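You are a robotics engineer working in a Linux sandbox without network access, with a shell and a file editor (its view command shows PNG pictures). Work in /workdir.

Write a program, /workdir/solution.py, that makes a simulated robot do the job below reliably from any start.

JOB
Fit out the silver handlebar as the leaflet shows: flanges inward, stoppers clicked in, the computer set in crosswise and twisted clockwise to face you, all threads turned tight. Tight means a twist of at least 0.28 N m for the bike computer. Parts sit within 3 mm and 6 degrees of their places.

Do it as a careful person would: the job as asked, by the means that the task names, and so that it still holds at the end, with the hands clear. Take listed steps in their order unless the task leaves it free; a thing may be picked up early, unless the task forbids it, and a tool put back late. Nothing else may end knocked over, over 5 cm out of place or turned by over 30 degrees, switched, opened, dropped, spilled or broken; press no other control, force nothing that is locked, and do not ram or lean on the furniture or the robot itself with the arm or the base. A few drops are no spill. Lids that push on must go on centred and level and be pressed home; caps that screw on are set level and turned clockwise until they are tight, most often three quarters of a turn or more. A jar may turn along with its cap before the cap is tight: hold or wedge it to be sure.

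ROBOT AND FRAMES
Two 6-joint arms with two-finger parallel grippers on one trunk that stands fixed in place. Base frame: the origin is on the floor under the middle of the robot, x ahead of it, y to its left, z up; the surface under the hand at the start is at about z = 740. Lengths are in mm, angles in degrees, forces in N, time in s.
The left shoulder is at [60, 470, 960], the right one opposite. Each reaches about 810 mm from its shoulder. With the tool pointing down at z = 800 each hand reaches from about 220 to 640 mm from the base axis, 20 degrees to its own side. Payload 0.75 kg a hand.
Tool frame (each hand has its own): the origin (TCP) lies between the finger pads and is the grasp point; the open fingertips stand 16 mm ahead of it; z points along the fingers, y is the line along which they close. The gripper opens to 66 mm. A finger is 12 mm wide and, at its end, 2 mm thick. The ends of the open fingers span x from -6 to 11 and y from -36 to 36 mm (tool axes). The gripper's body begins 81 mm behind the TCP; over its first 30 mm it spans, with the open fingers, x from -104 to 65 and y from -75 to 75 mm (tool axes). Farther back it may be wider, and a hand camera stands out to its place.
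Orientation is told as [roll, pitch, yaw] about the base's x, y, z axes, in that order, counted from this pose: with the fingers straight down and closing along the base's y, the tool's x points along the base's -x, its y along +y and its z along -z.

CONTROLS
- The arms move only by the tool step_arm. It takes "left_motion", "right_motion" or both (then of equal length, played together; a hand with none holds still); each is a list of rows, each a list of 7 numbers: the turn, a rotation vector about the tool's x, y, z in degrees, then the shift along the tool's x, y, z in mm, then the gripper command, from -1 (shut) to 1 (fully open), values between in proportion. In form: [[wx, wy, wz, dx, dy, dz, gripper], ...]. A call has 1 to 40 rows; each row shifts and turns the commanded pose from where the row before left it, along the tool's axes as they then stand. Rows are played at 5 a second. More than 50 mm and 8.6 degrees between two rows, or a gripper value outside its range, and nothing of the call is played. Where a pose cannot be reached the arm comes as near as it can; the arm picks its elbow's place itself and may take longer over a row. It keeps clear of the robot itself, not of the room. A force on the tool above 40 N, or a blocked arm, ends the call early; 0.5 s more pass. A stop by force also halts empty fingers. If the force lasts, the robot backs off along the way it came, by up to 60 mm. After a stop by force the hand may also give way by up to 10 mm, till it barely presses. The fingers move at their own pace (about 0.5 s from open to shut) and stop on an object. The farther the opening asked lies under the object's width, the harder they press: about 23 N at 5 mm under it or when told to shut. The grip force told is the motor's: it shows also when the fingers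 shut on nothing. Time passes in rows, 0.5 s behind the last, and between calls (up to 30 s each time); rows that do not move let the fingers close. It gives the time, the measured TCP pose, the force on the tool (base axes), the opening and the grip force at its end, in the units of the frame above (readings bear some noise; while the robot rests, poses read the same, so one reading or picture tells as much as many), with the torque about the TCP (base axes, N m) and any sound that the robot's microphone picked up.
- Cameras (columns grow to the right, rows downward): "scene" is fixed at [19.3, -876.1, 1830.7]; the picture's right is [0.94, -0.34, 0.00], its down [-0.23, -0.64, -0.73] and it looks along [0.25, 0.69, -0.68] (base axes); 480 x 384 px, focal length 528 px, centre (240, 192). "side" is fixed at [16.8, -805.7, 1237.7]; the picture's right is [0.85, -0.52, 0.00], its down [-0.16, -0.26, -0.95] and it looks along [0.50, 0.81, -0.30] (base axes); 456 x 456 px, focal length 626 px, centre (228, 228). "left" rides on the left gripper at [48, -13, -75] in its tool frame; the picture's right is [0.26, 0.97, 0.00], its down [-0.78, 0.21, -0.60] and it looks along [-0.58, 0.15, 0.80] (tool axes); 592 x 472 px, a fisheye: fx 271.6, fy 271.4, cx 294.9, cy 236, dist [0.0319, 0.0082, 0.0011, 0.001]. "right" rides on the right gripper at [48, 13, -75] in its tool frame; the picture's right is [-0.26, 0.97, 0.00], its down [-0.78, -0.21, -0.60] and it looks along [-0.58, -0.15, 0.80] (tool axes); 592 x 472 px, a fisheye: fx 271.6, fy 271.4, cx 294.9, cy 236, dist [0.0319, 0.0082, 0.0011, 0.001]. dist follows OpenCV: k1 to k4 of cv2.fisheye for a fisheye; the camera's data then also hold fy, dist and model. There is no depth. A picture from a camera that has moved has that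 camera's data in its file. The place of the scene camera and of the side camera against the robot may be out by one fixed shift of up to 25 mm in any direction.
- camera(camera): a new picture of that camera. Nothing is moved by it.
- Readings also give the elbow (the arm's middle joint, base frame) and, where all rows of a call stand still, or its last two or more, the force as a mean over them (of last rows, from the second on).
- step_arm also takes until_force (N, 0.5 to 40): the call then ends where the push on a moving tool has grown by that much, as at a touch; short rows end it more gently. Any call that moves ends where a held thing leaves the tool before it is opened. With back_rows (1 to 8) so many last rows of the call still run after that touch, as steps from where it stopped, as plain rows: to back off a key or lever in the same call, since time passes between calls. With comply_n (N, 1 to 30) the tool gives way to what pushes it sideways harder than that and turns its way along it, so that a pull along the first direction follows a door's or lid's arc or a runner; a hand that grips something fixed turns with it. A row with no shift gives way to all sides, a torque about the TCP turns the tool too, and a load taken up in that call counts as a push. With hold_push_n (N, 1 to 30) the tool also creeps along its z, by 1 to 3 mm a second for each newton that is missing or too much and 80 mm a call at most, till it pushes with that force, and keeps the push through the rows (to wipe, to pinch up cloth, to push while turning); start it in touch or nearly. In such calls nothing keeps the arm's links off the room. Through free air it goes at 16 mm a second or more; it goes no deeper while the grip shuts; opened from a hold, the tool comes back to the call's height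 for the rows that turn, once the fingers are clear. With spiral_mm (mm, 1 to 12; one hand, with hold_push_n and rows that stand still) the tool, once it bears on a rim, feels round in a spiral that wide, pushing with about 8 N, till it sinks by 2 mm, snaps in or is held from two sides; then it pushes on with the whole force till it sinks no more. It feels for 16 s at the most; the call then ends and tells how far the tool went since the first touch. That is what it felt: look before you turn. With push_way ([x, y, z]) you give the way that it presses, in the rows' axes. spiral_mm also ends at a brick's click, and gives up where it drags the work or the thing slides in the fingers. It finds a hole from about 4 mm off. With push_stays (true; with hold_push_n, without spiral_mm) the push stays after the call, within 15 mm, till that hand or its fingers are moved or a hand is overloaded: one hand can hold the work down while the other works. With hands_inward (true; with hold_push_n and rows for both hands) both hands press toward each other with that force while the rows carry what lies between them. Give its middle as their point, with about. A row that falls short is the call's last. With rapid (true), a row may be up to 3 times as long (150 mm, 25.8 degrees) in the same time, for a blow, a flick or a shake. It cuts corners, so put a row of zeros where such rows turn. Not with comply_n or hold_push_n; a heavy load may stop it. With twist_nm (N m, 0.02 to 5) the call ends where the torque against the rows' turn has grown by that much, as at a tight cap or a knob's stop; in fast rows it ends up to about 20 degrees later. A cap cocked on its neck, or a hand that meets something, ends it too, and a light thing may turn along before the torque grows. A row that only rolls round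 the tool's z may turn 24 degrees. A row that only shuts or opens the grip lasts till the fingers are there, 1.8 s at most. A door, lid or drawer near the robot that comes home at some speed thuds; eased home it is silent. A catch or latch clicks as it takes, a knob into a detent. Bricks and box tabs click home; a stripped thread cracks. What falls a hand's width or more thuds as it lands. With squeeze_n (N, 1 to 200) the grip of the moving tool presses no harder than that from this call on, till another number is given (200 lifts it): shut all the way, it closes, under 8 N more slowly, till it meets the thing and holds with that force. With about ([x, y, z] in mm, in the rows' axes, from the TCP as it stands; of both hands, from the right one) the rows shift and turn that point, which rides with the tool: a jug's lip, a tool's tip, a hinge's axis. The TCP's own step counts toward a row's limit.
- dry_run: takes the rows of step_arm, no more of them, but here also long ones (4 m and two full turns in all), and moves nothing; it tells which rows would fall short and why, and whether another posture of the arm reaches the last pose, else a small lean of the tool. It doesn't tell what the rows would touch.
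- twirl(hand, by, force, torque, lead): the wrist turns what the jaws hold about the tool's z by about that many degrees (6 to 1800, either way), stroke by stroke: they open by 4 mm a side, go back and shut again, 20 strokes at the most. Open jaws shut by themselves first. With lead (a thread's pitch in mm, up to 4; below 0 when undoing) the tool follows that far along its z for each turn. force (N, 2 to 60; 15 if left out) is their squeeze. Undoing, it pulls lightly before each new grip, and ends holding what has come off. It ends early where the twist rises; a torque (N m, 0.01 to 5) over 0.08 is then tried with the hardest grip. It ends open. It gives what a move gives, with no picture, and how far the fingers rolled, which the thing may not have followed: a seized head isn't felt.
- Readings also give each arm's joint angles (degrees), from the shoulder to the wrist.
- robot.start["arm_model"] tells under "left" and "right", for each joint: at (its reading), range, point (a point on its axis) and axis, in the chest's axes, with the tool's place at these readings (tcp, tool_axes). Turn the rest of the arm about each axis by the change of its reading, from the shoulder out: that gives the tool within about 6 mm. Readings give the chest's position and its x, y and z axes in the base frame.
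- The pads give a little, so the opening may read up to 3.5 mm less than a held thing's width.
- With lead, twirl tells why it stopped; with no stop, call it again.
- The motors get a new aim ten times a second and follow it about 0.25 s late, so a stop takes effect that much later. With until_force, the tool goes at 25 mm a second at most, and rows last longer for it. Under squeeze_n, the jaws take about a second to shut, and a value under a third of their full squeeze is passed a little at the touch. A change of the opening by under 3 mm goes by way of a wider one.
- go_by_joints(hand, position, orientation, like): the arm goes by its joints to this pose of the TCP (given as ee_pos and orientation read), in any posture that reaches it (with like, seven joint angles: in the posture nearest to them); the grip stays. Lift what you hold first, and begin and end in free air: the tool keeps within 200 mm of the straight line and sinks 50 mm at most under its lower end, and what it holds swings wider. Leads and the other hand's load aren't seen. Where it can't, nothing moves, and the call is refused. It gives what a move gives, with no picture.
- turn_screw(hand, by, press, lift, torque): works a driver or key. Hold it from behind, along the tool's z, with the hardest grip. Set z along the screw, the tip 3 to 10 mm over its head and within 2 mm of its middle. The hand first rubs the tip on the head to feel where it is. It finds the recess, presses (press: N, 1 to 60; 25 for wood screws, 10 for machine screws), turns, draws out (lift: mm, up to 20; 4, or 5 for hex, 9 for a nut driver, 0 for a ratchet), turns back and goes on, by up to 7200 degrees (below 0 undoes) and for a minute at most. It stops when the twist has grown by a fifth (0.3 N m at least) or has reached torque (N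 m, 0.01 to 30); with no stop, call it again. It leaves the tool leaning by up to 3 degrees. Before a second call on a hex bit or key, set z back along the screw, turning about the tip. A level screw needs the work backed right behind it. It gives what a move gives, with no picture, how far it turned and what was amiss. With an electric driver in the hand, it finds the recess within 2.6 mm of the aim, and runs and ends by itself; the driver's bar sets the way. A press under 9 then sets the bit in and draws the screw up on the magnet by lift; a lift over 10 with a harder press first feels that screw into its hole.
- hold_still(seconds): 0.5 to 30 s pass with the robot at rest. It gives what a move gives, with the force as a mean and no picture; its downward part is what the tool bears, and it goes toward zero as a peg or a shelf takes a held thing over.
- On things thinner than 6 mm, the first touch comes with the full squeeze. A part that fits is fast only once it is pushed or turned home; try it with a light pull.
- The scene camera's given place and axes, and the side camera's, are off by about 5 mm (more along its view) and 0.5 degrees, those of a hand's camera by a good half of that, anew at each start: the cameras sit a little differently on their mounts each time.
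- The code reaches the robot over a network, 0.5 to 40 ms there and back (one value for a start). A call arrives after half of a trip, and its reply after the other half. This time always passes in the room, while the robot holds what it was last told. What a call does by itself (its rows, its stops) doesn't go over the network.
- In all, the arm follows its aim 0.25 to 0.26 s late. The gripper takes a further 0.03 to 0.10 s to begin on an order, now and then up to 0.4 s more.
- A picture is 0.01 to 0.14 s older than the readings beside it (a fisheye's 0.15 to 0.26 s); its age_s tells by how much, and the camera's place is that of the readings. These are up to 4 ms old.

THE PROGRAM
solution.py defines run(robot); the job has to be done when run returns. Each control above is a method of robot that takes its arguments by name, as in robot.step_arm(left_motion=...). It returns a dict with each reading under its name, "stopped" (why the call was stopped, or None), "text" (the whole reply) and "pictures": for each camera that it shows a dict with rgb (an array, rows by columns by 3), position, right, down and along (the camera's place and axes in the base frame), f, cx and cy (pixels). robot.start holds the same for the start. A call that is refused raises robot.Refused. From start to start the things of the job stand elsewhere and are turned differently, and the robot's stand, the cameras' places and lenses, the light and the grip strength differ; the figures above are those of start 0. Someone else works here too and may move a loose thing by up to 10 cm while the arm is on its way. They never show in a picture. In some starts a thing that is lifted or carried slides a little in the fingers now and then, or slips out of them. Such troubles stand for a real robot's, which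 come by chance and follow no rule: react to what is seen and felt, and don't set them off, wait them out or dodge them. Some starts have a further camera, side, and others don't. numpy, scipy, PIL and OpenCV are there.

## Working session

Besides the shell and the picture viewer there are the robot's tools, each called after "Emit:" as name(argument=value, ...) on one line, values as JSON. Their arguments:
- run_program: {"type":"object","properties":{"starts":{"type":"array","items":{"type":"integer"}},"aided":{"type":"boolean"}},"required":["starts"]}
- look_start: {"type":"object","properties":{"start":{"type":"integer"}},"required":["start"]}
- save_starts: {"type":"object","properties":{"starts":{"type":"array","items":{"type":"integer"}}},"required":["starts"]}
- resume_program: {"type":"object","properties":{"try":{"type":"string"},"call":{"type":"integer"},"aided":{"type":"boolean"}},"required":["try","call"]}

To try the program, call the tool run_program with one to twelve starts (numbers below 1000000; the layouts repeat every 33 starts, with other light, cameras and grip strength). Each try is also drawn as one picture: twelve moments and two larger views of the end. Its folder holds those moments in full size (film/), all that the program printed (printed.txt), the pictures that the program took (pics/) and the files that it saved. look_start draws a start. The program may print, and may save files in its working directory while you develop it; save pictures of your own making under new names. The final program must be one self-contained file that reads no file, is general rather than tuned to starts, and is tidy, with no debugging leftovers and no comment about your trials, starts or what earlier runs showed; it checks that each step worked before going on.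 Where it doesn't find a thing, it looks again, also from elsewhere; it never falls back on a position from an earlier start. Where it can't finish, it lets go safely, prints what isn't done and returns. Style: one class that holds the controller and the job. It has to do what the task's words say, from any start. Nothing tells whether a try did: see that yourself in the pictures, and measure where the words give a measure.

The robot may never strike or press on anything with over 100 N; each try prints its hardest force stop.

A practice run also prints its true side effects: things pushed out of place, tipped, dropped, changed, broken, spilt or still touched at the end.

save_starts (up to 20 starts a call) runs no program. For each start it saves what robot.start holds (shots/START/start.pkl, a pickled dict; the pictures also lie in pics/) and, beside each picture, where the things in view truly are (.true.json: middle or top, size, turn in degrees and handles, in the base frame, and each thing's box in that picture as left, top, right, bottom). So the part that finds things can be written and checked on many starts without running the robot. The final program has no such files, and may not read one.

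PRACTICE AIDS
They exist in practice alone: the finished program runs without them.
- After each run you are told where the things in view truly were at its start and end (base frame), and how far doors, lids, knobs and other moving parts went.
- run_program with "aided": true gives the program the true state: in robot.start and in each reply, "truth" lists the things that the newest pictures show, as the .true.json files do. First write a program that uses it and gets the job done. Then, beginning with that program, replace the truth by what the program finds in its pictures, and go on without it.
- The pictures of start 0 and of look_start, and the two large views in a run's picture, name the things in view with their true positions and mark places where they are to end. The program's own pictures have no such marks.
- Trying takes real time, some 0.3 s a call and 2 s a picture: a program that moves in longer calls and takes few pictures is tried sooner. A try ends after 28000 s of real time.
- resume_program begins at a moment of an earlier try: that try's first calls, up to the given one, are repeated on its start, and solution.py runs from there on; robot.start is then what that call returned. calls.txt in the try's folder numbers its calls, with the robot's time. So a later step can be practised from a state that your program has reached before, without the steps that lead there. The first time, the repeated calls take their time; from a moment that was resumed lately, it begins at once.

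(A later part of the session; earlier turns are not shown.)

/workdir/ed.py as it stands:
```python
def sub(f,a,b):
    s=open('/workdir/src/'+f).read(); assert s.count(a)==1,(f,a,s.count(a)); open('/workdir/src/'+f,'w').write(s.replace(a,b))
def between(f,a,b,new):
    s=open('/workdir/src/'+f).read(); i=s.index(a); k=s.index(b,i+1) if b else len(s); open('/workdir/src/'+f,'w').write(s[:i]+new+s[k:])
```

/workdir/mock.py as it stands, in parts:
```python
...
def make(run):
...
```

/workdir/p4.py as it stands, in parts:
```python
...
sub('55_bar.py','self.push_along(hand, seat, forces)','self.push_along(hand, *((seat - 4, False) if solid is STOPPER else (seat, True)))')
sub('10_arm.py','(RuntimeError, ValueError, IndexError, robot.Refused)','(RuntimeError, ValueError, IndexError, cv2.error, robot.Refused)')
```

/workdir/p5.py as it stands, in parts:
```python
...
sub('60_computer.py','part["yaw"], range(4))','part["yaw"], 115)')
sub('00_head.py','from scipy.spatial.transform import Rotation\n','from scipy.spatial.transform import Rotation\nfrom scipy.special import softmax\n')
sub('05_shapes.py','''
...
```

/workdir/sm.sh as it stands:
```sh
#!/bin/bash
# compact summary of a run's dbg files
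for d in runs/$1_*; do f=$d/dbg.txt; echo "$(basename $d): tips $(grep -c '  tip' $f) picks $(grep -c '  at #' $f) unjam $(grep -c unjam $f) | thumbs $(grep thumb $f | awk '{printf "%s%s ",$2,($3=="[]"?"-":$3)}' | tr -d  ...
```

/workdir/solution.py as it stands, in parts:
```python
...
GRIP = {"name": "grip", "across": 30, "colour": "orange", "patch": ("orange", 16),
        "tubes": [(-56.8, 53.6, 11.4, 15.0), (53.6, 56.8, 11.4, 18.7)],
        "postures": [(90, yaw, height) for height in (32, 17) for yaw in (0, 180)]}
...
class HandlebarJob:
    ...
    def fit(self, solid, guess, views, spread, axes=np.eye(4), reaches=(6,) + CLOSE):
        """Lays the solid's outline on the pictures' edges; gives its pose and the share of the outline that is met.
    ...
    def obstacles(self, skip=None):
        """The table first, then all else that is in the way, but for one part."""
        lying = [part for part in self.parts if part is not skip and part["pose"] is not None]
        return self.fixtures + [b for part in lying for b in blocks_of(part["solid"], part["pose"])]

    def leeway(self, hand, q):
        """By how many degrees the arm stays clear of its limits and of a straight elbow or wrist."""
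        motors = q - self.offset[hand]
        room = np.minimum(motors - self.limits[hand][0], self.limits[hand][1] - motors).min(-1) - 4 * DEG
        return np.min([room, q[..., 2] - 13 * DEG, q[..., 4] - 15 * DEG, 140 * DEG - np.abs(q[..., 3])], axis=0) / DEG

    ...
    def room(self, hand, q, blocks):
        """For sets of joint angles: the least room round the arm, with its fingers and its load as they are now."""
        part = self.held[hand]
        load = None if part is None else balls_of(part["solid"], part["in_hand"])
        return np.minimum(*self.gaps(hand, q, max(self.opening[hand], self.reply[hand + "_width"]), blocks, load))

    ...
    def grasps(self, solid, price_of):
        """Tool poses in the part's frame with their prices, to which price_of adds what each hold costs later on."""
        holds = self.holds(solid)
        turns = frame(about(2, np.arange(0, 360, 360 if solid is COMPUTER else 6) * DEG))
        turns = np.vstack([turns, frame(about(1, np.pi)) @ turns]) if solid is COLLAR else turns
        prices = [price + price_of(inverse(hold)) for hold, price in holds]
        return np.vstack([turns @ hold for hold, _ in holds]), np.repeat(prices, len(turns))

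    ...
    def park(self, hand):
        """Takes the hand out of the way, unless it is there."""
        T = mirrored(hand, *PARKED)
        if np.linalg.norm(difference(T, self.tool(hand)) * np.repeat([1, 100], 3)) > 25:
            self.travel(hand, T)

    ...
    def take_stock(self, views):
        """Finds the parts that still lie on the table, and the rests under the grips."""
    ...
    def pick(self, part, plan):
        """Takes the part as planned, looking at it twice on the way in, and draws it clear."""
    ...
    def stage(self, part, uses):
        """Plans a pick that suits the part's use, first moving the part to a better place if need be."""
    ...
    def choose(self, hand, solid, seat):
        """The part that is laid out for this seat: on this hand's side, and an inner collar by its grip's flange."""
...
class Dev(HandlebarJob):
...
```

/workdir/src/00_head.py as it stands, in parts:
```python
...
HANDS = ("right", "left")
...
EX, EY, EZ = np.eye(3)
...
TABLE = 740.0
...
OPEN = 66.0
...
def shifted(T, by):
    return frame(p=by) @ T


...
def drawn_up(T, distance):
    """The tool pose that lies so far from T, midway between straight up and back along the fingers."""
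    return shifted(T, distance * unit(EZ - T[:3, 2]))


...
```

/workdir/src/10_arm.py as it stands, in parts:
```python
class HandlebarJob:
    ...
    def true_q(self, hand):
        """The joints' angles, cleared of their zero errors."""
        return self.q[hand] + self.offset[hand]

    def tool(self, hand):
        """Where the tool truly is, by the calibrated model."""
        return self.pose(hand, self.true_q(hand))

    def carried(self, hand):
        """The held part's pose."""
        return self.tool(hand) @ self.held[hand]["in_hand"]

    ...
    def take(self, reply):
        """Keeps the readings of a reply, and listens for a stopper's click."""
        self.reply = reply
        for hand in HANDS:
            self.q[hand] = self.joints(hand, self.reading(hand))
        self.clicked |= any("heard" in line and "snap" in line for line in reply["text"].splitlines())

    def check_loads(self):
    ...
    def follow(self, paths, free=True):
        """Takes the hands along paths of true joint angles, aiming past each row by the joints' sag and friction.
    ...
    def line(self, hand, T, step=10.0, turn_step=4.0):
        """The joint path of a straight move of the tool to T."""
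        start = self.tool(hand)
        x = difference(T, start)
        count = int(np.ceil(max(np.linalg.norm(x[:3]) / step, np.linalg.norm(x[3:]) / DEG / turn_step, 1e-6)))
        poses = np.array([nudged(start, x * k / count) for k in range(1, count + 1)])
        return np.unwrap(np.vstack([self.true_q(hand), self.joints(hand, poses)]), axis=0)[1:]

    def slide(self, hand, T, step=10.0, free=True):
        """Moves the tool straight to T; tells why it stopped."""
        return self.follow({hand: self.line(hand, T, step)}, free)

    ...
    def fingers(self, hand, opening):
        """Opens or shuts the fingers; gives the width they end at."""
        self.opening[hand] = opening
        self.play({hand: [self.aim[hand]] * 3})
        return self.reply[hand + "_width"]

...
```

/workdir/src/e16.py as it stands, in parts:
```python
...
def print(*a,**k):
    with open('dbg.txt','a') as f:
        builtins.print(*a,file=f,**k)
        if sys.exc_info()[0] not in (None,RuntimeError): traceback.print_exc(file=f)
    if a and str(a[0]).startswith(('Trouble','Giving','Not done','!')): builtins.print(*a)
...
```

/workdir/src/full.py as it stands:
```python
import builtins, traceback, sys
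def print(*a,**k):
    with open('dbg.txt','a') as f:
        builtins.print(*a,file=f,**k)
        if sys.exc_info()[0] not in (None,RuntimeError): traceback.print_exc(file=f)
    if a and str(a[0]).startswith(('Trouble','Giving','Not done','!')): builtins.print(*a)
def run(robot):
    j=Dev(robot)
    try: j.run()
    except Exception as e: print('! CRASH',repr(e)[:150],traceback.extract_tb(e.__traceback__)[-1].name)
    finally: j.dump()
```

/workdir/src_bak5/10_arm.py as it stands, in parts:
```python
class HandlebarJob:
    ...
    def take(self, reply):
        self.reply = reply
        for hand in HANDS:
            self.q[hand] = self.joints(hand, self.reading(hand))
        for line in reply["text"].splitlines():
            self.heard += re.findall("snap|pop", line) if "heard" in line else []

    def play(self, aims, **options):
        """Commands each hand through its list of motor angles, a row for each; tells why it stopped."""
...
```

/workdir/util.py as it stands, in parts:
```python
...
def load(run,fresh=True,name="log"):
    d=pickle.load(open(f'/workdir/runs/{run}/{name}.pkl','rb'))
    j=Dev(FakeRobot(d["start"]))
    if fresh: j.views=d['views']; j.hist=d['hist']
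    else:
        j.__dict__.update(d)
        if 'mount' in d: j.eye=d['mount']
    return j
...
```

```bash
cd /workdir && cat > /tmp/s.py <<'E'
from util import *
from collections import Counter
c=Counter()
for f in sorted(glob.glob('runs/0[2-4]*/log.pkl')):
    try: d=pickle.load(open(f,'rb'))
    except Exception: continue
    for h in d['hist']:
        for l in h[0]['text'].splitlines():
            if 'heard' in l or 'sound' in l: c[re.sub(r'[-\d.]+','N',l)[:150]]+=1
for k,v in c.most_common(): print(v,k)
E
PYTHONPATH=. python3 /tmp/s.py | head -20; cat src/70_job.py
```

```text
    # ------------------------------------------------------------------ the job

    def free_hands(self):
        """Lets go of what the hands hold, on the bar or the mount where it is, else on the table, and parks them."""
        for hand in HANDS:
            part = self.held[hand]
            if part is not None and "seat" not in part:
                self.lay_aside(hand)
            elif part is not None:
                self.relax(hand)
                part["pose"], self.held[hand] = self.carried(hand), None
                self.fingers(hand, part["solid"]["across"] + 14)
                self.slide(hand, drawn_back(self.tool(hand), 40))
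        for hand in HANDS:
            self.park(hand)

    def persist(self, step, *arguments):
        """Carries out a step; after a mishap it looks over the table again and tries anew. Tells whether it worked."""
        for attempt in range(ATTEMPTS):
            try:
                if self.upset:
                    self.free_hands()
                    self.take_stock(self.survey(SHIFTS[attempt % len(SHIFTS)]))
                self.upset = True
                step(*arguments)
                self.upset = False
                return True
            except self.troubles as trouble:
                print(f"Trouble: {trouble}.")
        return False

    def run(self):
        """Does the job. A step that fails for good ends its own side of the bar, but not the rest."""
        chains = [[(f"the {hand} {name}", self.fit_part, hand, solid, seat) for name, solid, seat in SEATS]
                  for hand in HANDS]
        chains.append([("the computer", self.fit_computer)])
        try:
            self.get_bearings()
            for steps in chains:
                while steps and self.persist(*steps[0][1:]):
                    print(f"Fitted {steps.pop(0)[0]}.")
                    self.mark("step%d" % (9 - sum(map(len, chains))))
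            self.free_hands()
        except self.troubles as trouble:
            print(f"Giving up: {trouble}.")
        if any(chains):
            print(f"Not done: {', '.join(step[0] for steps in chains for step in steps)}.")Traceback (most recent call last):
  File "/tmp/s.py", line 1, in <module>
    from util import *
  File "/workdir/util.py", line 2, in <module>
    from job import *
  File "/workdir/job.py", line 6, in <module>
    import cv2
ModuleNotFoundError: No module named 'cv2'
```

```bash
cd /workdir && PYTHONPATH=.:$PYTHONPATH python3 /tmp/s.py | head -20
```

```text
92 heard: snap
9 heard: thud
6 heard: pop
3 heard: thud, thud
1 heard: thud, thud, thud, thud
1 heard: thud, thud, thud
```

```bash
cd /workdir && cat > /tmp/s.py <<'E'
from util import *
for f in sorted(glob.glob('runs/0[2-4]*/log.pkl')):
    try: d=pickle.load(open(f,'rb'))
    except Exception: continue
    L=[(k,l[7:],h[0]['right_width'],h[0]['left_width']) for k,h in enumerate(d['hist']) for l in h[0]['text'].splitlines() if 'heard' in l]
    if any('pop' in l[1] for l in L): print(f,L)
E
PYTHONPATH=.:$PYTHONPATH python3 /tmp/s.py | head -20
```

```text
runs/030_start26/log.pkl [(207, 'snap', 28.7, 65.9), (223, 'pop', 28.5, 65.9), (234, 'snap', 28.5, 65.9), (384, 'snap', 43.3, 28.3), (397, 'pop', 43.3, 28.6), (398, 'snap', 43.3, 28.6)]
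runs/033_start22/log.pkl [(151, 'snap', 28.2, 66.1), (152, 'pop', 28.2, 66.1), (161, 'snap', 28.4, 66.1), (377, 'snap', 66.1, 28.3)]
runs/034_start0/log.pkl [(155, 'snap', 28.4, 66.0), (156, 'pop', 28.4, 66.0), (165, 'snap', 28.6, 66.0), (167, 'pop', 43.2, 66.0), (232, 'snap', 28.8, 66.0), (379, 'snap', 42.6, 28.6)]
runs/034_start5/log.pkl [(140, 'snap', 28.8, 66.0), (141, 'pop', 28.8, 66.0), (149, 'snap', 28.6, 66.0), (278, 'snap', 42.7, 28.1)]
```

```bash
cd /workdir && cat > /tmp/e.py <<'E'
from ed import *
sub('10_arm.py','''        """Keeps the readings of a reply, and listens for a stopper's click."""''','''        """Keeps the readings of a reply, and listens for a stopper that snaps in or pops out."""''')
sub('10_arm.py','''        self.clicked |= any("heard" in line and "snap" in line for line in reply["text"].splitlines())
''','''        for line in reply["text"].splitlines():
            if "heard" in line and ("snap" in line or "pop" in line):
                self.clicked = line.rfind("snap") > line.rfind("pop")
''')
sub('70_job.py','''    def persist(self''','''    def abandon(self, hand):
        """The last resort: lowers the held part as far as there is room under it, and lets it go there."""
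        path = self.line(hand, shifted(self.tool(hand), (TABLE - self.carried(hand)[2, 3]) * EZ), 4)
        clear = (self.room(hand, path, self.obstacles()) > -1) & (self.leeway(hand, path) > -4)
        self.held[hand] = None
        self.follow({hand: [self.true_q(hand), *path[np.minimum.accumulate(clear)]]}, free=False)
        self.fingers(hand, OPEN)
        self.slide(hand, drawn_up(self.tool(hand), 50))

    def persist(self''')
sub('70_job.py','''            print(f"Giving up: {trouble}.")
''','''            print(f"Giving up: {trouble}.")
        for hand in HANDS:
            if self.held[hand] is not None:
                with suppress(*self.troubles):
                    self.abandon(hand)
''')
sub('00_head.py','import cv2\n','from contextlib import suppress\n\nimport cv2\n')
E
PYTHONPATH=.:$PYTHONPATH python3 /tmp/e.py && ./build.sh full.py && cat > /tmp/s.py <<'E'
from mock import *
j,V=make('044_start65'); j.parts=[]; j.chance=np.random.default_rng(0); j.fit,f=Dev.fit.__get__(j),j.fit; j.take_stock(V[:20]); j.fit=f
p=j.choose('right',GRIP,67.5); j.pick(p,j.stage(p,{'right':j.grasps(GRIP,lambda h:0)})); j.park('right'); print(j.carried('right')[:3,3])
fi=j.fingers
def fing(h,o): print('open at',(j.tool(h)@p['in_hand'])[:3,3]); return fi(h,o)
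j.fingers=fing
j.abandon('right'); print(j.tool('right')[:3,3])
E
PYTHONPATH=.:$PYTHONPATH python3 /tmp/s.py | tail -4; head -12 solution.py
```

```text
  at #6 [ 2.17  2.38  4.94  0.57 -0.51 -0.01] F [2.7, 0.4, 0.8] w 46.0
[ 330.46 -489.9  1024.6 ]
open at [ 328.46 -489.74  757.9 ]
[ 298.82 -489.93  824.6 ]
"""Fits out the handlebar: collar, grip, collar and stopper on each side, then the computer.

The arms are calibrated from their own cameras' overlapping pictures, things are measured by laying their outlines
on these pictures, and each step is checked by sight, sound or torque. Poses are 4 x 4 matrices, in mm.
"""
from contextlib import suppress

import cv2
import numpy as np
from scipy.ndimage import gaussian_filter, gaussian_filter1d, label, maximum_filter, maximum_filter1d, minimum_filter1d
from scipy.sparse.csgraph import dijkstra
from scipy.spatial.transform import Rotation
```

Emit:
run_program(starts=[106,107,109,112,115,119])

```text
start 106: the program ran to its end; ended at 774 s after 538 calls; force stops 0; side effects: none; picture: runs/050_start106/film.png
truly, at the start (base frame, mm): lock collar middle [451.0, 377.0, 772.0], turned 167.0 degrees; lock collar middle [412.0, 193.0, 772.0], turned -12.0 degrees; flanged grip middle [432.0, 284.0, 772.0], turned -16.0 degrees; lock collar middle [428.0, -105.0, 772.0], turned 174.0 degrees; lock collar middle [414.0, -292.0, 772.0], turned -4.0 degrees; flanged grip middle [421.0, -199.0, 772.0], turned -9.0 degrees; bar end stopper middle [312.0, 390.0, 753.0], turned 116.0 degrees; bar end stopper middle [368.0, -7.0, 753.0], turned -70.0 degrees; bike computer middle [317.0, -180.0, 750.0], turned 180.0 degrees; right grip rest middle [418.0, -236.0, 756.0], turned -94.0 degrees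; left grip rest middle [424.0, 248.0, 756.0], turned -102.0 degrees
truly, at the end (base frame, mm): lock collar middle [527.0, 266.0, 865.0], turned 6.0 degrees; lock collar middle [514.0, 388.0, 865.0], turned -174.0 degrees; flanged grip middle [521.0, 327.0, 865.0], turned 6.0 degrees; lock collar middle [527.0, -196.0, 865.0], turned -6.0 degrees; lock collar middle [514.0, -318.0, 865.0], turned -7.0 degrees; flanged grip middle [521.0, -257.0, 865.0], turned 174.0 degrees; bar end stopper middle [514.0, 389.0, 865.0], turned 6.0 degrees; bar end stopper middle [514.0, -319.0, 865.0], turned 174.0 degrees; bike computer middle [618.0, 35.0, 887.0], turned -90.0 degrees; finned pad middle [450.0, -511.0, 771.0], turned -90.0 degrees; finned pad middle [450.0, -563.0, 771.0], turned -90.0 degrees; pad board middle [450.0, -535.0, 752.0], turned -90.0 degrees; cassette lockring middle [348.0, 722.0, 765.0], turned -90.0 degrees; sprocket spacer middle [430.0, 742.0, 767.0], turned -90.0 degrees; left grip rest middle [424.0, 248.0, 756.0], turned -103.0 degrees; sprocket spacer middle [500.0, 706.0, 767.0], turned -90.0 degrees
Trouble: the computer is not where it was.

start 107: the program ran to its end; ended at 601 s after 427 calls; force stops 0; side effects: none; picture: runs/050_start107/film.png
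truly, at the start (base frame, mm): lock collar middle [389.0, 329.0, 772.0], turned 177.0 degrees; lock collar middle [384.0, 141.0, 772.0], turned -2.0 degrees; flanged grip middle [387.0, 234.0, 772.0], turned -6.0 degrees; lock collar middle [477.0, -201.0, 772.0], turned 175.0 degrees; lock collar middle [464.0, -389.0, 772.0], turned -4.0 degrees; flanged grip middle [470.0, -295.0, 772.0], turned -9.0 degrees; bar end stopper middle [485.0, 142.0, 753.0], turned -92.0 degrees; bar end stopper middle [338.0, -459.0, 753.0], turned 123.0 degrees; bike computer middle [322.0, -109.0, 750.0], turned 164.0 degrees; right grip rest middle [468.0, -332.0, 756.0], turned -94.0 degrees; left grip rest middle [386.0, 197.0, 756.0], turned -92.0 degrees; handlebar leaflet middle [680.0, -86.0, 873.0], turned -74.0 degrees
truly, at the end (base frame, mm): lock collar middle [527.0, 166.0, 865.0], turned 6.0 degrees; lock collar middle [514.0, 288.0, 865.0], turned -166.0 degrees; flanged grip middle [521.0, 227.0, 865.0], turned 6.0 degrees; lock collar middle [527.0, -296.0, 865.0], turned 174.0 degrees; lock collar middle [514.0, -418.0, 865.0], turned -6.0 degrees; flanged grip middle [521.0, -357.0, 865.0], turned 174.0 degrees; bar end stopper middle [514.0, 289.0, 865.0], turned 6.0 degrees; bar end stopper middle [514.0, -419.0, 865.0], turned 174.0 degrees; bike computer middle [618.0, -65.0, 887.0], turned -90.0 degrees; cassette lockring middle [348.0, 622.0, 765.0], turned -90.0 degrees; finned pad middle [450.0, -611.0, 771.0], turned -90.0 degrees; finned pad middle [450.0, -663.0, 771.0], turned -90.0 degrees; pad board middle [450.0, -635.0, 752.0], turned -90.0 degrees; right grip rest middle [468.0, -332.0, 756.0], turned -94.0 degrees; spacer board middle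 [420.0, 750.0, 754.0], turned -90.0 degrees; left grip rest middle [385.0, 197.0, 756.0], turned -92.0 degrees

start 109: the program ran to its end; ended at 694 s after 492 calls; force stops 0; side effects: none; picture: runs/050_start109/film.png
truly, at the start (base frame, mm): lock collar middle [372.0, 381.0, 772.0], turned -165.0 degrees; lock collar middle [426.0, 201.0, 772.0], turned 17.0 degrees; flanged grip middle [399.0, 290.0, 772.0], turned 12.0 degrees; lock collar middle [336.0, -123.0, 772.0], turned -177.0 degrees; lock collar middle [348.0, -310.0, 772.0], turned 4.0 degrees; flanged grip middle [342.0, -217.0, 772.0], turned -1.0 degrees; bar end stopper middle [426.0, 59.0, 753.0], turned -124.0 degrees; bar end stopper middle [420.0, -213.0, 753.0], turned 149.0 degrees; bike computer middle [300.0, -3.0, 750.0], turned 61.0 degrees; left grip rest middle [410.0, 255.0, 756.0], turned -73.0 degrees; right grip rest middle [345.0, -254.0, 756.0], turned -86.0 degrees
truly, at the end (base frame, mm): lock collar middle [477.0, 216.0, 865.0], turned 6.0 degrees; lock collar middle [464.0, 338.0, 865.0], turned 6.0 degrees; flanged grip middle [471.0, 277.0, 865.0], turned 6.0 degrees; lock collar middle [477.0, -246.0, 865.0], turned -6.0 degrees; lock collar middle [465.0, -368.0, 865.0], turned 5.0 degrees; flanged grip middle [471.0, -307.0, 865.0], turned -9.0 degrees; bar end stopper middle [464.0, 339.0, 865.0], turned 6.0 degrees; bar end stopper middle [464.0, -369.0, 865.0], turned -6.0 degrees; bike computer middle [568.0, -15.0, 887.0], turned -89.0 degrees; finned pad middle [400.0, -561.0, 771.0], turned -90.0 degrees; finned pad middle [400.0, -613.0, 771.0], turned -90.0 degrees; pad board middle [400.0, -585.0, 752.0], turned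 -90.0 degrees; cassette lockring middle [298.0, 672.0, 765.0], turned -90.0 degrees; right grip rest middle [344.0, -255.0, 756.0], turned -86.0 degrees; eleven tooth sprocket middle [298.0, 757.0, 766.0], turned -90.0 degrees; left grip rest middle [410.0, 255.0, 756.0], turned -73.0 degrees

start 112: the program ran to its end; ended at 660 s after 430 calls; force stops 0; side effects: none; picture: runs/050_start112/film.png
truly, at the start (base frame, mm): lock collar middle [271.0, 202.0, 772.0], turned -174.0 degrees; lock collar middle [295.0, 15.0, 772.0], turned 7.0 degrees; flanged grip middle [283.0, 108.0, 772.0], turned 3.0 degrees; lock collar middle [345.0, -232.0, 772.0], turned 175.0 degrees; lock collar middle [334.0, -419.0, 772.0], turned -4.0 degrees; flanged grip middle [340.0, -326.0, 772.0], turned -8.0 degrees; bar end stopper middle [428.0, 297.0, 753.0], turned 151.0 degrees; bar end stopper middle [275.0, -159.0, 753.0], turned -27.0 degrees; bike computer middle [446.0, -284.0, 750.0], turned 22.0 degrees; left grip rest middle [288.0, 71.0, 756.0], turned -83.0 degrees; right grip rest middle [337.0, -363.0, 756.0], turned -94.0 degrees; handlebar leaflet middle [667.0, -101.0, 873.0], turned -93.0 degrees
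truly, at the end (base frame, mm): lock collar middle [477.0, 116.0, 865.0], turned 6.0 degrees; lock collar middle [464.0, 238.0, 865.0], turned 3.0 degrees; flanged grip middle [471.0, 177.0, 865.0], turned 6.0 degrees; lock collar middle [477.0, -346.0, 865.0], turned -6.0 degrees; lock collar middle [464.0, -468.0, 865.0], turned 172.0 degrees; flanged grip middle [471.0, -407.0, 865.0], turned 174.0 degrees; bar end stopper middle [464.0, 239.0, 865.0], turned -174.0 degrees; bar end stopper middle [464.0, -469.0, 865.0], turned 174.0 degrees; bike computer middle [568.0, -115.0, 887.0], turned -89.0 degrees; cassette lockring middle [298.0, 572.0, 765.0], turned -90.0 degrees; eleven tooth sprocket middle [298.0, 657.0, 766.0], turned -90.0 degrees; right grip rest middle [336.0, -363.0, 756.0], turned -94.0 degrees; finned pad middle [400.0, -661.0, 771.0], turned -90.0 degrees; finned pad middle [400.0, -713.0, 771.0], turned -90.0 degrees; spacer board middle [370.0, 700.0, 754.0], turned -90.0 degrees; pad board middle [400.0, -685.0, 752.0], turned -90.0 degrees

start 115: the program ran to its end; ended at 756 s after 493 calls; force stops 0; side effects: none; picture: runs/050_start115/film.png
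truly, at the start (base frame, mm): lock collar middle [380.0, 305.0, 772.0], turned -178.0 degrees; lock collar middle [390.0, 117.0, 772.0], turned 3.0 degrees; flanged grip middle [385.0, 211.0, 772.0], turned -1.0 degrees; lock collar middle [493.0, -219.0, 772.0], turned 172.0 degrees; lock collar middle [472.0, -406.0, 772.0], turned -7.0 degrees; flanged grip middle [482.0, -313.0, 772.0], turned -11.0 degrees; bar end stopper middle [476.0, 107.0, 753.0], turned -128.0 degrees; bar end stopper middle [331.0, -358.0, 753.0], turned 38.0 degrees; bike computer middle [298.0, 126.0, 750.0], turned 171.0 degrees; left grip rest middle [387.0, 174.0, 756.0], turned -87.0 degrees
truly, at the end (base frame, mm): lock collar middle [527.0, 166.0, 865.0], turned 6.0 degrees; lock collar middle [514.0, 289.0, 865.0], turned -174.0 degrees; flanged grip middle [521.0, 227.0, 865.0], turned 6.0 degrees; lock collar middle [527.0, -296.0, 865.0], turned -6.0 degrees; lock collar middle [514.0, -418.0, 865.0], turned 175.0 degrees; flanged grip middle [521.0, -357.0, 865.0], turned 174.0 degrees; bar end stopper middle [514.0, 289.0, 865.0], turned 6.0 degrees; bar end stopper middle [514.0, -419.0, 865.0], turned -6.0 degrees; bike computer middle [618.0, -65.0, 887.0], turned -89.0 degrees; cassette lockring middle [348.0, 622.0, 765.0], turned -90.0 degrees; finned pad middle [450.0, -611.0, 771.0], turned -90.0 degrees; finned pad middle [450.0, -663.0, 771.0], turned -90.0 degrees; eleven tooth sprocket middle [348.0, 707.0, 766.0], turned -90.0 degrees; pad board middle [450.0, -635.0, 752.0], turned -90.0 degrees; right grip rest middle [478.0, -350.0, 756.0], turned -96.0 degrees; spacer board middle [420.0, 750.0, 754.0], turned -90.0 degrees
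Trouble: the computer is not where it was.

start 119: the program ran to its end; ended at 621 s after 433 calls; force stops 0; side effects: none; picture: runs/050_start119/film.png
truly, at the start (base frame, mm): lock collar middle [386.0, 225.0, 772.0], turned 168.0 degrees; lock collar middle [350.0, 40.0, 772.0], turned -11.0 degrees; flanged grip middle [368.0, 132.0, 772.0], turned -15.0 degrees; lock collar middle [400.0, -108.0, 772.0], turned 179.0 degrees; lock collar middle [400.0, -296.0, 772.0], turned 0.0 degrees; flanged grip middle [400.0, -203.0, 772.0], turned -4.0 degrees; bar end stopper middle [486.0, 179.0, 753.0], turned 133.0 degrees; bar end stopper middle [472.0, -195.0, 753.0], turned 146.0 degrees; bike computer middle [315.0, -217.0, 750.0], turned -107.0 degrees; left grip rest middle [361.0, 96.0, 756.0], turned -101.0 degrees; right grip rest middle [400.0, -240.0, 756.0], turned -90.0 degrees; handlebar leaflet middle [669.0, 45.0, 873.0], turned -87.0 degrees
truly, at the end (base frame, mm): lock collar middle [527.0, 216.0, 865.0], turned 6.0 degrees; lock collar middle [514.0, 338.0, 865.0], turned 7.0 degrees; flanged grip middle [521.0, 277.0, 865.0], turned -174.0 degrees; lock collar middle [527.0, -246.0, 865.0], turned -6.0 degrees; lock collar middle [514.0, -368.0, 865.0], turned 174.0 degrees; flanged grip middle [521.0, -307.0, 865.0], turned 174.0 degrees; bar end stopper middle [514.0, 339.0, 865.0], turned -174.0 degrees; bar end stopper middle [514.0, -369.0, 865.0], turned -6.0 degrees; bike computer middle [618.0, -15.0, 887.0], turned -90.0 degrees; finned pad middle [450.0, -561.0, 771.0], turned -90.0 degrees; finned pad middle [450.0, -613.0, 771.0], turned -90.0 degrees; cassette lockring middle [348.0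, 672.0, 765.0], turned -90.0 degrees; pad board middle [450.0, -585.0, 752.0], turned -90.0 degrees; sprocket spacer middle [500.0, 656.0, 767.0], turned -90.0 degrees; eleven tooth sprocket middle [348.0, 757.0, 766.0], turned -90.0 degrees; right grip rest middle [399.0, -240.0, 756.0], turned -90.0 degrees
```

```bash
cd /workdir && ./sm.sh 050; for s in 106 115; do grep -n -B6 -A6 "Trouble" runs/050_start$s/dbg.txt | cut -c1-170; echo; done; cat runs/050_start106/printed.txt | tail -5
```

```text
050_start106: tips 8 picks 10 unjam 5 | thumbs 9True 9True  | gaps 4.9 1.0 0.3 3.5 1.3 4.9 0.1 4.9 1.1 -0.2 3.4 1.7 4.0 0.1  | over 4 reads 90.4 13.7 0.2 
050_start107: tips 8 picks 9 unjam 3 | thumbs 9True 9True  | gaps 5.7 1.1 -0.1 1.5 1.4 4.9 0.6 4.1 0.7 -0.5 1.1 1.0 4.8 -0.2  | over 2 reads 89.6 55.4 -0.2 
050_start109: tips 8 picks 9 unjam 3 | thumbs 9True 9True  | gaps 5.4 0.5 -0.5 2.8 1.2 3.9 -0.3 4.6 1.0 2.2 1.3 1.4 4.5 -0.2  | over 7 reads 90.8 65.9 0.9 
050_start112: tips 8 picks 10 unjam 0 | thumbs 9True 9True  | gaps 5.6 1.2 0.3 2.1 1.7 4.0 0.7 5.2 0.7 -0.6 2.5 1.3 4.9 0.3  | over 2 reads 90.4 0.4 
050_start115: tips 9 picks 10 unjam 1 | thumbs 9True 9True  | gaps 3.9 0.8 1.1 2.8 1.7 5.6 0.2 5.5 1.3 -0.5 1.8 1.8 6.9 0.2  | over 2 reads 90.7 52.3 0.8 
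050_start119: tips 8 picks 9 unjam 1 | thumbs 9True 9True  | gaps 6.1 1.0 -0.0 1.0 1.5 5.8 0.2 5.0 1.1 0.0 2.3 1.6 6.3 -0.0  | over 3 reads 90.3 38.1 0.1 
121-  thumb 9 True #364 [ 0.06 -0.27  0.37 -0.32  0.04  0.19] F [4.8, 11.3, -0.3] w 0.0
122-  gap 0.1 0.75757575 True
123-Fitted the left stopper.
124-MARK step8 call 368 t 526.2
125-  refit computer 1.00 1.00
126-  refit computer 0.51 0.02
127:Trouble: the computer is not where it was.
128-  refit computer 1.00 1.00
129-  refit computer 1.00 1.00
130-  at #425 [ 0.8   0.28  0.43  0.1  -0.1   0.07] F [1.7, 1.3, -3.0] w 61.5
131-  socket left [609.85  37.38 883.07] 0.852349
132-  refit computer 1.00 1.00
133-  refit computer 1.00 0.99

114-  thumb 9 True #357 [-0.04  0.39 -0.24 -0.07  0.48  0.16] F [-5.2, 9.8, 0.2] w 0.0
115-  gap 0.2 0.7794118 True
116-Fitted the left stopper.
117-MARK step8 call 361 t 515.7
118-  refit computer 0.97 0.97
119-  refit computer 0.49 0.00
120:Trouble: the computer is not where it was.
121-  refit computer 0.95 0.95
122-  refit computer 0.96 0.96
123-  at #419 [ 0.26 -0.2   0.26  0.19  0.16  0.05] F [2.4, -3.9, -2.5] w 62.0
124-  socket right [623.05 -55.4  881.62] 0.86378735
125-  refit computer 1.00 1.00
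126-  refit computer 1.00 1.00

Trouble: the computer is not where it was.
```

View /workdir/runs/050_start109/film.png

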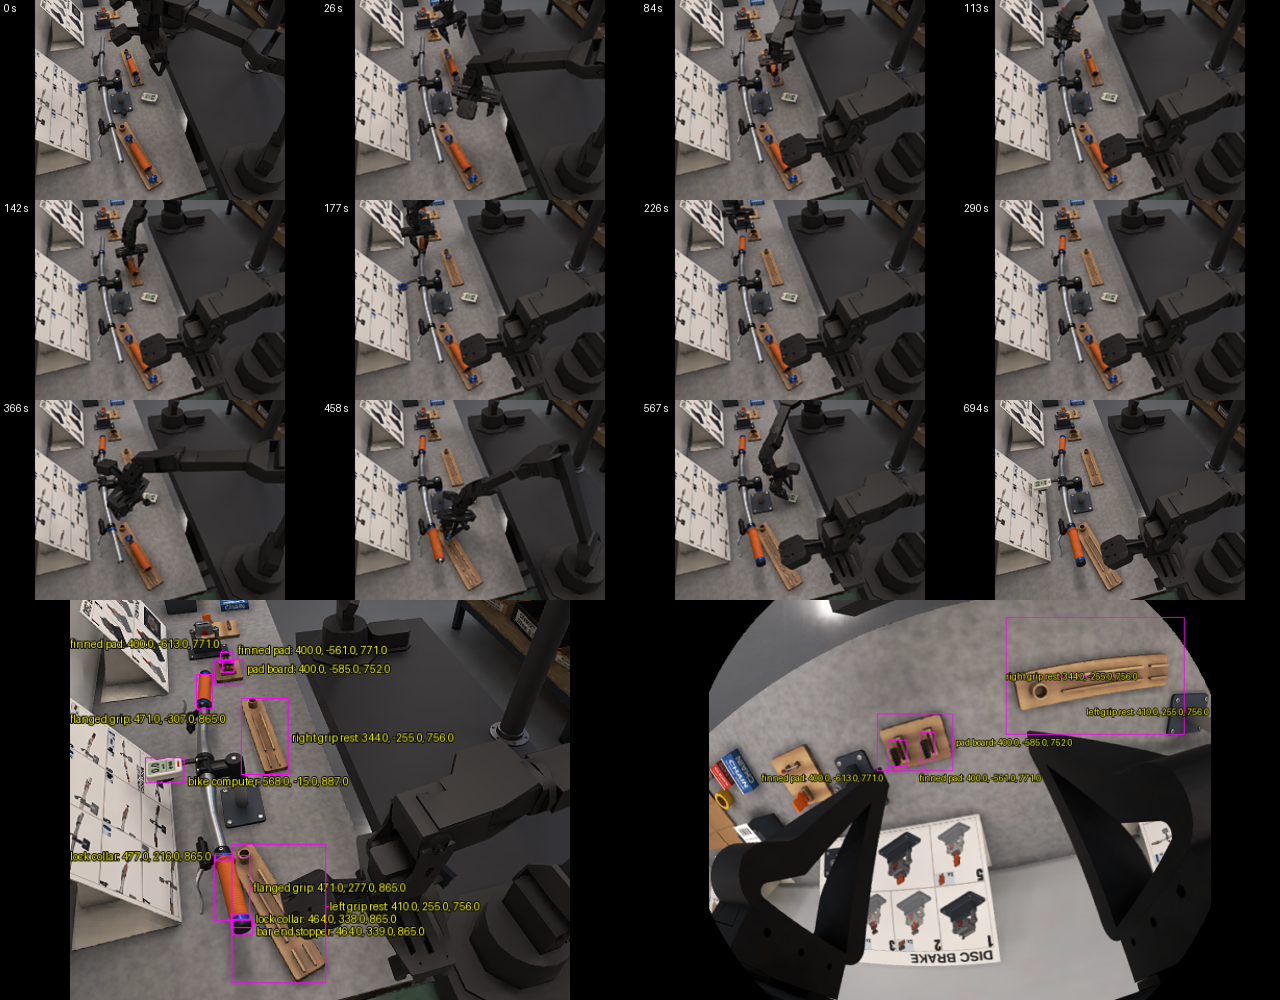

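Emit:
run_program(starts=[122,124,127,133,167,201])

```text
start 122: the program ran to its end; ended at 621 s after 453 calls; force stops 0; side effects: none; picture: runs/051_start122/film.png
truly, at the start (base frame, mm): lock collar middle [478.0, 450.0, 772.0], turned 162.0 degrees; lock collar middle [424.0, 270.0, 772.0], turned -17.0 degrees; flanged grip middle [451.0, 359.0, 772.0], turned -21.0 degrees; lock collar middle [449.0, -77.0, 772.0], turned 173.0 degrees; lock collar middle [429.0, -264.0, 772.0], turned -6.0 degrees; flanged grip middle [439.0, -171.0, 772.0], turned -11.0 degrees; bar end stopper middle [453.0, 119.0, 753.0], turned -5.0 degrees; bar end stopper middle [314.0, -115.0, 753.0], turned 135.0 degrees; bike computer middle [343.0, 89.0, 750.0], turned 15.0 degrees; left grip rest middle [440.0, 324.0, 756.0], turned -107.0 degrees; right grip rest middle [435.0, -208.0, 756.0], turned -96.0 degrees; handlebar leaflet middle [683.0, 3.0, 873.0], turned -77.0 degrees
truly, at the end (base frame, mm): lock collar middle [527.0, 266.0, 865.0], turned 6.0 degrees; lock collar middle [514.0, 389.0, 865.0], turned 179.0 degrees; flanged grip middle [521.0, 327.0, 865.0], turned 6.0 degrees; lock collar middle [527.0, -196.0, 865.0], turned -6.0 degrees; lock collar middle [514.0, -318.0, 865.0], turned -6.0 degrees; flanged grip middle [521.0, -257.0, 865.0], turned 174.0 degrees; bar end stopper middle [514.0, 389.0, 865.0], turned 6.0 degrees; bar end stopper middle [514.0, -319.0, 865.0], turned -6.0 degrees; bike computer middle [618.0, 35.0, 887.0], turned -89.0 degrees; finned pad middle [450.0, -511.0, 771.0], turned -90.0 degrees; finned pad middle [450.0, -563.0, 771.0], turned -90.0 degrees; pad board middle [450.0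, -535.0, 752.0], turned -90.0 degrees; cassette lockring middle [348.0, 722.0, 765.0], turned -90.0 degrees; left grip rest middle [440.0, 324.0, 756.0], turned -107.0 degrees; eleven tooth sprocket middle [348.0, 807.0, 766.0], turned -90.0 degrees; right grip rest middle [436.0, -209.0, 756.0], turned -96.0 degrees

start 124: the program ran to its end; ended at 605 s after 450 calls; force stops 0; side effects: none; picture: runs/051_start124/film.png
truly, at the start (base frame, mm): lock collar middle [368.0, 359.0, 772.0], turned 178.0 degrees; lock collar middle [365.0, 171.0, 772.0], turned -1.0 degrees; flanged grip middle [367.0, 264.0, 772.0], turned -5.0 degrees; lock collar middle [484.0, -172.0, 772.0], turned 177.0 degrees; lock collar middle [480.0, -360.0, 772.0], turned -1.0 degrees; flanged grip middle [482.0, -266.0, 772.0], turned -6.0 degrees; bar end stopper middle [453.0, 376.0, 753.0], turned -175.0 degrees; bar end stopper middle [526.0, -473.0, 753.0], turned -73.0 degrees; bike computer middle [324.0, -115.0, 750.0], turned 53.0 degrees; left grip rest middle [366.0, 227.0, 756.0], turned -91.0 degrees; right grip rest middle [481.0, -303.0, 756.0], turned -91.0 degrees; handlebar leaflet middle [686.0, -59.0, 873.0], turned -98.0 degrees
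truly, at the end (base frame, mm): lock collar middle [527.0, 216.0, 865.0], turned 6.0 degrees; lock collar middle [514.0, 338.0, 865.0], turned 12.0 degrees; flanged grip middle [521.0, 277.0, 865.0], turned -175.0 degrees; lock collar middle [527.0, -246.0, 865.0], turned -6.0 degrees; lock collar middle [514.0, -368.0, 865.0], turned 174.0 degrees; flanged grip middle [521.0, -307.0, 865.0], turned 174.0 degrees; bar end stopper middle [514.0, 339.0, 865.0], turned 6.0 degrees; bar end stopper middle [514.0, -369.0, 865.0], turned -6.0 degrees; bike computer middle [618.0, -15.0, 887.0], turned -90.0 degrees; finned pad middle [450.0, -561.0, 771.0], turned -90.0 degrees; finned pad middle [450.0, -613.0, 771.0], turned -90.0 degrees; pad board middle [450.0, -585.0, 752.0], turned -90.0 degrees; sprocket spacer middle [500.0, 656.0, 767.0], turned -90.0 degrees; right grip rest middle [482.0, -303.0, 756.0], turned -90.0 degrees; left grip rest middle [367.0, 227.0, 756.0], turned -91.0 degrees; spacer board middle [420.0, 800.0, 754.0], turned -90.0 degrees

start 127: the program ran to its end; ended at 598 s after 439 calls; force stops 0; side effects: none; picture: runs/051_start127/film.png
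truly, at the start (base frame, mm): lock collar middle [284.0, 338.0, 772.0], turned -173.0 degrees; lock collar middle [310.0, 152.0, 772.0], turned 8.0 degrees; flanged grip middle [297.0, 245.0, 772.0], turned 4.0 degrees; lock collar middle [308.0, -142.0, 772.0], turned -173.0 degrees; lock collar middle [336.0, -328.0, 772.0], turned 8.0 degrees; flanged grip middle [322.0, -235.0, 772.0], turned 4.0 degrees; bar end stopper middle [418.0, 36.0, 761.0], turned -66.0 degrees; bar end stopper middle [423.0, -390.0, 753.0], turned 61.0 degrees; bike computer middle [313.0, -51.0, 750.0], turned -35.0 degrees; right grip rest middle [327.0, -272.0, 756.0], turned -81.0 degrees; left grip rest middle [302.0, 208.0, 756.0], turned -82.0 degrees; handlebar leaflet middle [654.0, 18.0, 873.0], turned -102.0 degrees
truly, at the end (base frame, mm): lock collar middle [477.0, 216.0, 865.0], turned 6.0 degrees; lock collar middle [464.0, 338.0, 865.0], turned -175.0 degrees; flanged grip middle [471.0, 277.0, 865.0], turned 6.0 degrees; lock collar middle [477.0, -246.0, 865.0], turned -6.0 degrees; flanged grip middle [471.0, -307.0, 865.0], turned 173.0 degrees; bar end stopper middle [464.0, 339.0, 865.0], turned 6.0 degrees; bar end stopper middle [464.0, -369.0, 865.0], turned 174.0 degrees; bike computer middle [568.0, -15.0, 887.0], turned -90.0 degrees; finned pad middle [400.0, -561.0, 771.0], turned -90.0 degrees; finned pad middle [400.0, -613.0, 771.0], turned -90.0 degrees; pad board middle [400.0, -585.0, 752.0], turned -90.0 degrees; cassette lockring middle [298.0, 672.0, 765.0], turned -90.0 degrees; sprocket spacer middle [380.0, 692.0, 767.0], turned -90.0 degrees; sprocket spacer middle [450.0, 656.0, 767.0], turned -90.0 degrees; right grip rest middle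 [327.0, -272.0, 756.0], turned -82.0 degrees; sprocket spacer middle [450.0, 728.0, 767.0], turned -90.0 degrees

start 133: the program ran to its end; ended at 669 s after 454 calls; force stops 0; side effects: none; picture: runs/051_start133/film.png
truly, at the start (base frame, mm): lock collar middle [386.0, 376.0, 772.0], turned -175.0 degrees; lock collar middle [408.0, 189.0, 772.0], turned 7.0 degrees; flanged grip middle [397.0, 282.0, 772.0], turned 2.0 degrees; lock collar middle [316.0, -111.0, 772.0], turned 177.0 degrees; lock collar middle [312.0, -299.0, 772.0], turned -1.0 degrees; flanged grip middle [314.0, -205.0, 772.0], turned -6.0 degrees; bar end stopper middle [421.0, -50.0, 761.0], turned 97.0 degrees; bar end stopper middle [443.0, -168.0, 753.0], turned 27.0 degrees; bike computer middle [281.0, 91.0, 750.0], turned -152.0 degrees; left grip rest middle [402.0, 245.0, 756.0], turned -83.0 degrees; right grip rest middle [313.0, -242.0, 756.0], turned -91.0 degrees; handlebar leaflet middle [660.0, -94.0, 873.0], turned -98.0 degrees
truly, at the end (base frame, mm): lock collar middle [477.0, 216.0, 865.0], turned 6.0 degrees; lock collar middle [464.0, 338.0, 865.0], turned 6.0 degrees; flanged grip middle [471.0, 277.0, 865.0], turned 6.0 degrees; lock collar middle [477.0, -246.0, 865.0], turned -6.0 degrees; lock collar middle [464.0, -368.0, 865.0], turned 174.0 degrees; flanged grip middle [471.0, -307.0, 865.0], turned -6.0 degrees; bar end stopper middle [464.0, 339.0, 865.0], turned -174.0 degrees; bar end stopper middle [464.0, -369.0, 865.0], turned -6.0 degrees; bike computer middle [568.0, -15.0, 887.0], turned -90.0 degrees; finned pad middle [400.0, -561.0, 771.0], turned -90.0 degrees; finned pad middle [400.0, -613.0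, 771.0], turned -90.0 degrees; pad board middle [400.0, -585.0, 752.0], turned -90.0 degrees; cassette lockring middle [298.0, 672.0, 765.0], turned -90.0 degrees; right grip rest middle [313.0, -242.0, 756.0], turned -91.0 degrees; left grip rest middle [403.0, 245.0, 756.0], turned -84.0 degrees; spacer board middle [370.0, 800.0, 754.0], turned -90.0 degrees

start 167: the program ran to its end; ended at 591 s after 443 calls; force stops 0; side effects: none; picture: runs/051_start167/film.png
truly, at the start (base frame, mm): lock collar middle [389.0, 247.0, 772.0], turned -161.0 degrees; lock collar middle [455.0, 71.0, 772.0], turned 21.0 degrees; flanged grip middle [422.0, 159.0, 772.0], turned 16.0 degrees; lock collar middle [400.0, -208.0, 772.0], turned 179.0 degrees; lock collar middle [400.0, -396.0, 772.0], turned 0.0 degrees; flanged grip middle [400.0, -303.0, 772.0], turned -4.0 degrees; bar end stopper middle [307.0, 67.0, 753.0], turned -142.0 degrees; bar end stopper middle [492.0, -253.0, 753.0], turned -50.0 degrees; bike computer middle [311.0, -312.0, 750.0], turned 15.0 degrees; right grip rest middle [400.0, -340.0, 756.0], turned -90.0 degrees; left grip rest middle [435.0, 124.0, 756.0], turned -69.0 degrees; handlebar leaflet middle [670.0, 3.0, 873.0], turned -95.0 degrees
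truly, at the end (base frame, mm): lock collar middle [527.0, 116.0, 865.0], turned 6.0 degrees; lock collar middle [514.0, 239.0, 865.0], turned 6.0 degrees; flanged grip middle [521.0, 177.0, 865.0], turned 6.0 degrees; lock collar middle [527.0, -346.0, 865.0], turned -6.0 degrees; lock collar middle [514.0, -469.0, 865.0], turned 177.0 degrees; flanged grip middle [521.0, -407.0, 865.0], turned -10.0 degrees; bar end stopper middle [514.0, 239.0, 865.0], turned 6.0 degrees; bar end stopper middle [514.0, -469.0, 865.0], turned 174.0 degrees; bike computer middle [618.0, -115.0, 887.0], turned -90.0 degrees; cassette lockring middle [348.0, 572.0, 765.0], turned -90.0 degrees; eleven tooth sprocket middle [348.0, 657.0, 766.0], turned -90.0 degrees; right grip rest middle [401.0, -340.0, 756.0], turned -90.0 degrees; finned pad middle [450.0, -661.0, 771.0], turned -90.0 degrees; twelve tooth sprocket middle [348.0, 742.0, 765.0], turned -90.0 degrees; finned pad middle [450.0, -713.0, 771.0], turned -90.0 degrees; spacer board middle [420.0, 700.0, 754.0], turned -90.0 degrees

start 201: the program ran to its end; ended at 606 s after 442 calls; force stops 0; side effects: none; picture: runs/051_start201/film.png
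truly, at the start (base frame, mm): lock collar middle [425.0, 474.0, 772.0], turned 178.0 degrees; lock collar middle [422.0, 286.0, 772.0], turned -1.0 degrees; flanged grip middle [423.0, 380.0, 772.0], turned -5.0 degrees; lock collar middle [361.0, -21.0, 772.0], turned -172.0 degrees; lock collar middle [399.0, -205.0, 772.0], turned -168.0 degrees; flanged grip middle [380.0, -113.0, 772.0], turned -168.0 degrees; bar end stopper middle [318.0, 387.0, 753.0], turned -63.0 degrees; bar end stopper middle [362.0, -248.0, 752.0], turned -51.0 degrees; bike computer middle [325.0, 115.0, 750.0], turned -138.0 degrees; finned pad middle [450.0, -461.0, 771.0], turned -90.0 degrees; finned pad middle [450.0, -513.0, 771.0], turned -90.0 degrees; pad board middle [450.0, -485.0, 752.0], turned -90.0 degrees; left grip rest middle [423.0, 343.0, 756.0], turned -91.0 degrees; pin board middle [450.0, -755.0, 754.0], turned -90.0 degrees; brake leaflet middle [729.0, -620.0, 873.0], turned -90.0 degrees; right grip rest middle [387.0, -149.0, 756.0], turned -78.0 degrees
truly, at the end (base frame, mm): lock collar middle [527.0, 316.0, 865.0], turned 6.0 degrees; lock collar middle [514.0, 438.0, 865.0], turned -170.0 degrees; flanged grip middle [521.0, 377.0, 865.0], turned 6.0 degrees; lock collar middle [527.0, -146.0, 865.0], turned -6.0 degrees; lock collar middle [515.0, -268.0, 865.0], turned -6.0 degrees; flanged grip middle [521.0, -207.0, 865.0], turned -6.0 degrees; bar end stopper middle [514.0, 439.0, 865.0], turned 6.0 degrees; bar end stopper middle [514.0, -269.0, 865.0], turned -6.0 degrees; bike computer middle [618.0, 85.0, 887.0], turned -90.0 degrees; finned pad middle [450.0, -513.0, 771.0], turned -90.0 degrees; finned pad middle [450.0, -461.0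, 771.0], turned -90.0 degrees; pad board middle [450.0, -485.0, 752.0], turned -90.0 degrees; left grip rest middle [423.0, 343.0, 756.0], turned -91.0 degrees; cassette lockring middle [348.0, 772.0, 765.0], turned -90.0 degrees; pin board middle [450.0, -755.0, 754.0], turned -90.0 degrees
```

```bash
cd /workdir; ./sm.sh 051
```

```text
051_start122: tips 8 picks 9 unjam 0 | thumbs 9True 9True  | gaps 4.9 1.1 -0.1 1.9 1.5 6.6 0.0 7.3 1.0 0.9 2.2 2.0 6.7 0.6  | over 2 reads 90.3 1.3 0.6 
051_start124: tips 8 picks 9 unjam 1 | thumbs 9True 9True  | gaps 4.5 1.5 0.3 2.6 1.6 4.1 -0.1 5.8 1.0 0.0 2.7 1.7 4.7 0.1  | over 4 reads 89.8 37.7 -0.2 
051_start127: tips 8 picks 9 unjam 1 | thumbs 9True 9True  | gaps 9.3 1.2 -0.3 1.6 1.3 4.6 0.1 5.0 1.2 -0.2 1.7 1.5 5.7 0.5  | over 2 reads 90.6 63.5 0.6 
051_start133: tips 8 picks 10 unjam 0 | thumbs 9True 9True  | gaps 4.3 1.1 -0.3 3.3 1.4 4.6 -0.2 4.7 1.1 1.3 1.8 1.8 3.5 0.3  | over 2 reads 90.5 63.4 0.7 
051_start167: tips 8 picks 9 unjam 1 | thumbs 9True 9True  | gaps 4.2 1.0 0.1 1.8 2.3 5.0 -0.2 4.5 1.2 0.1 1.5 1.8 3.9 0.2  | over 2 reads 90.0 27.9 -0.0 
051_start201: tips 8 picks 9 unjam 1 | thumbs 9True 9True  | gaps 6.4 1.1 -0.0 1.7 1.4 9.2 -0.1 5.6 1.0 1.3 2.2 1.7 5.2 0.3  | over 3 reads 90.0 21.7 -0.1 
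```

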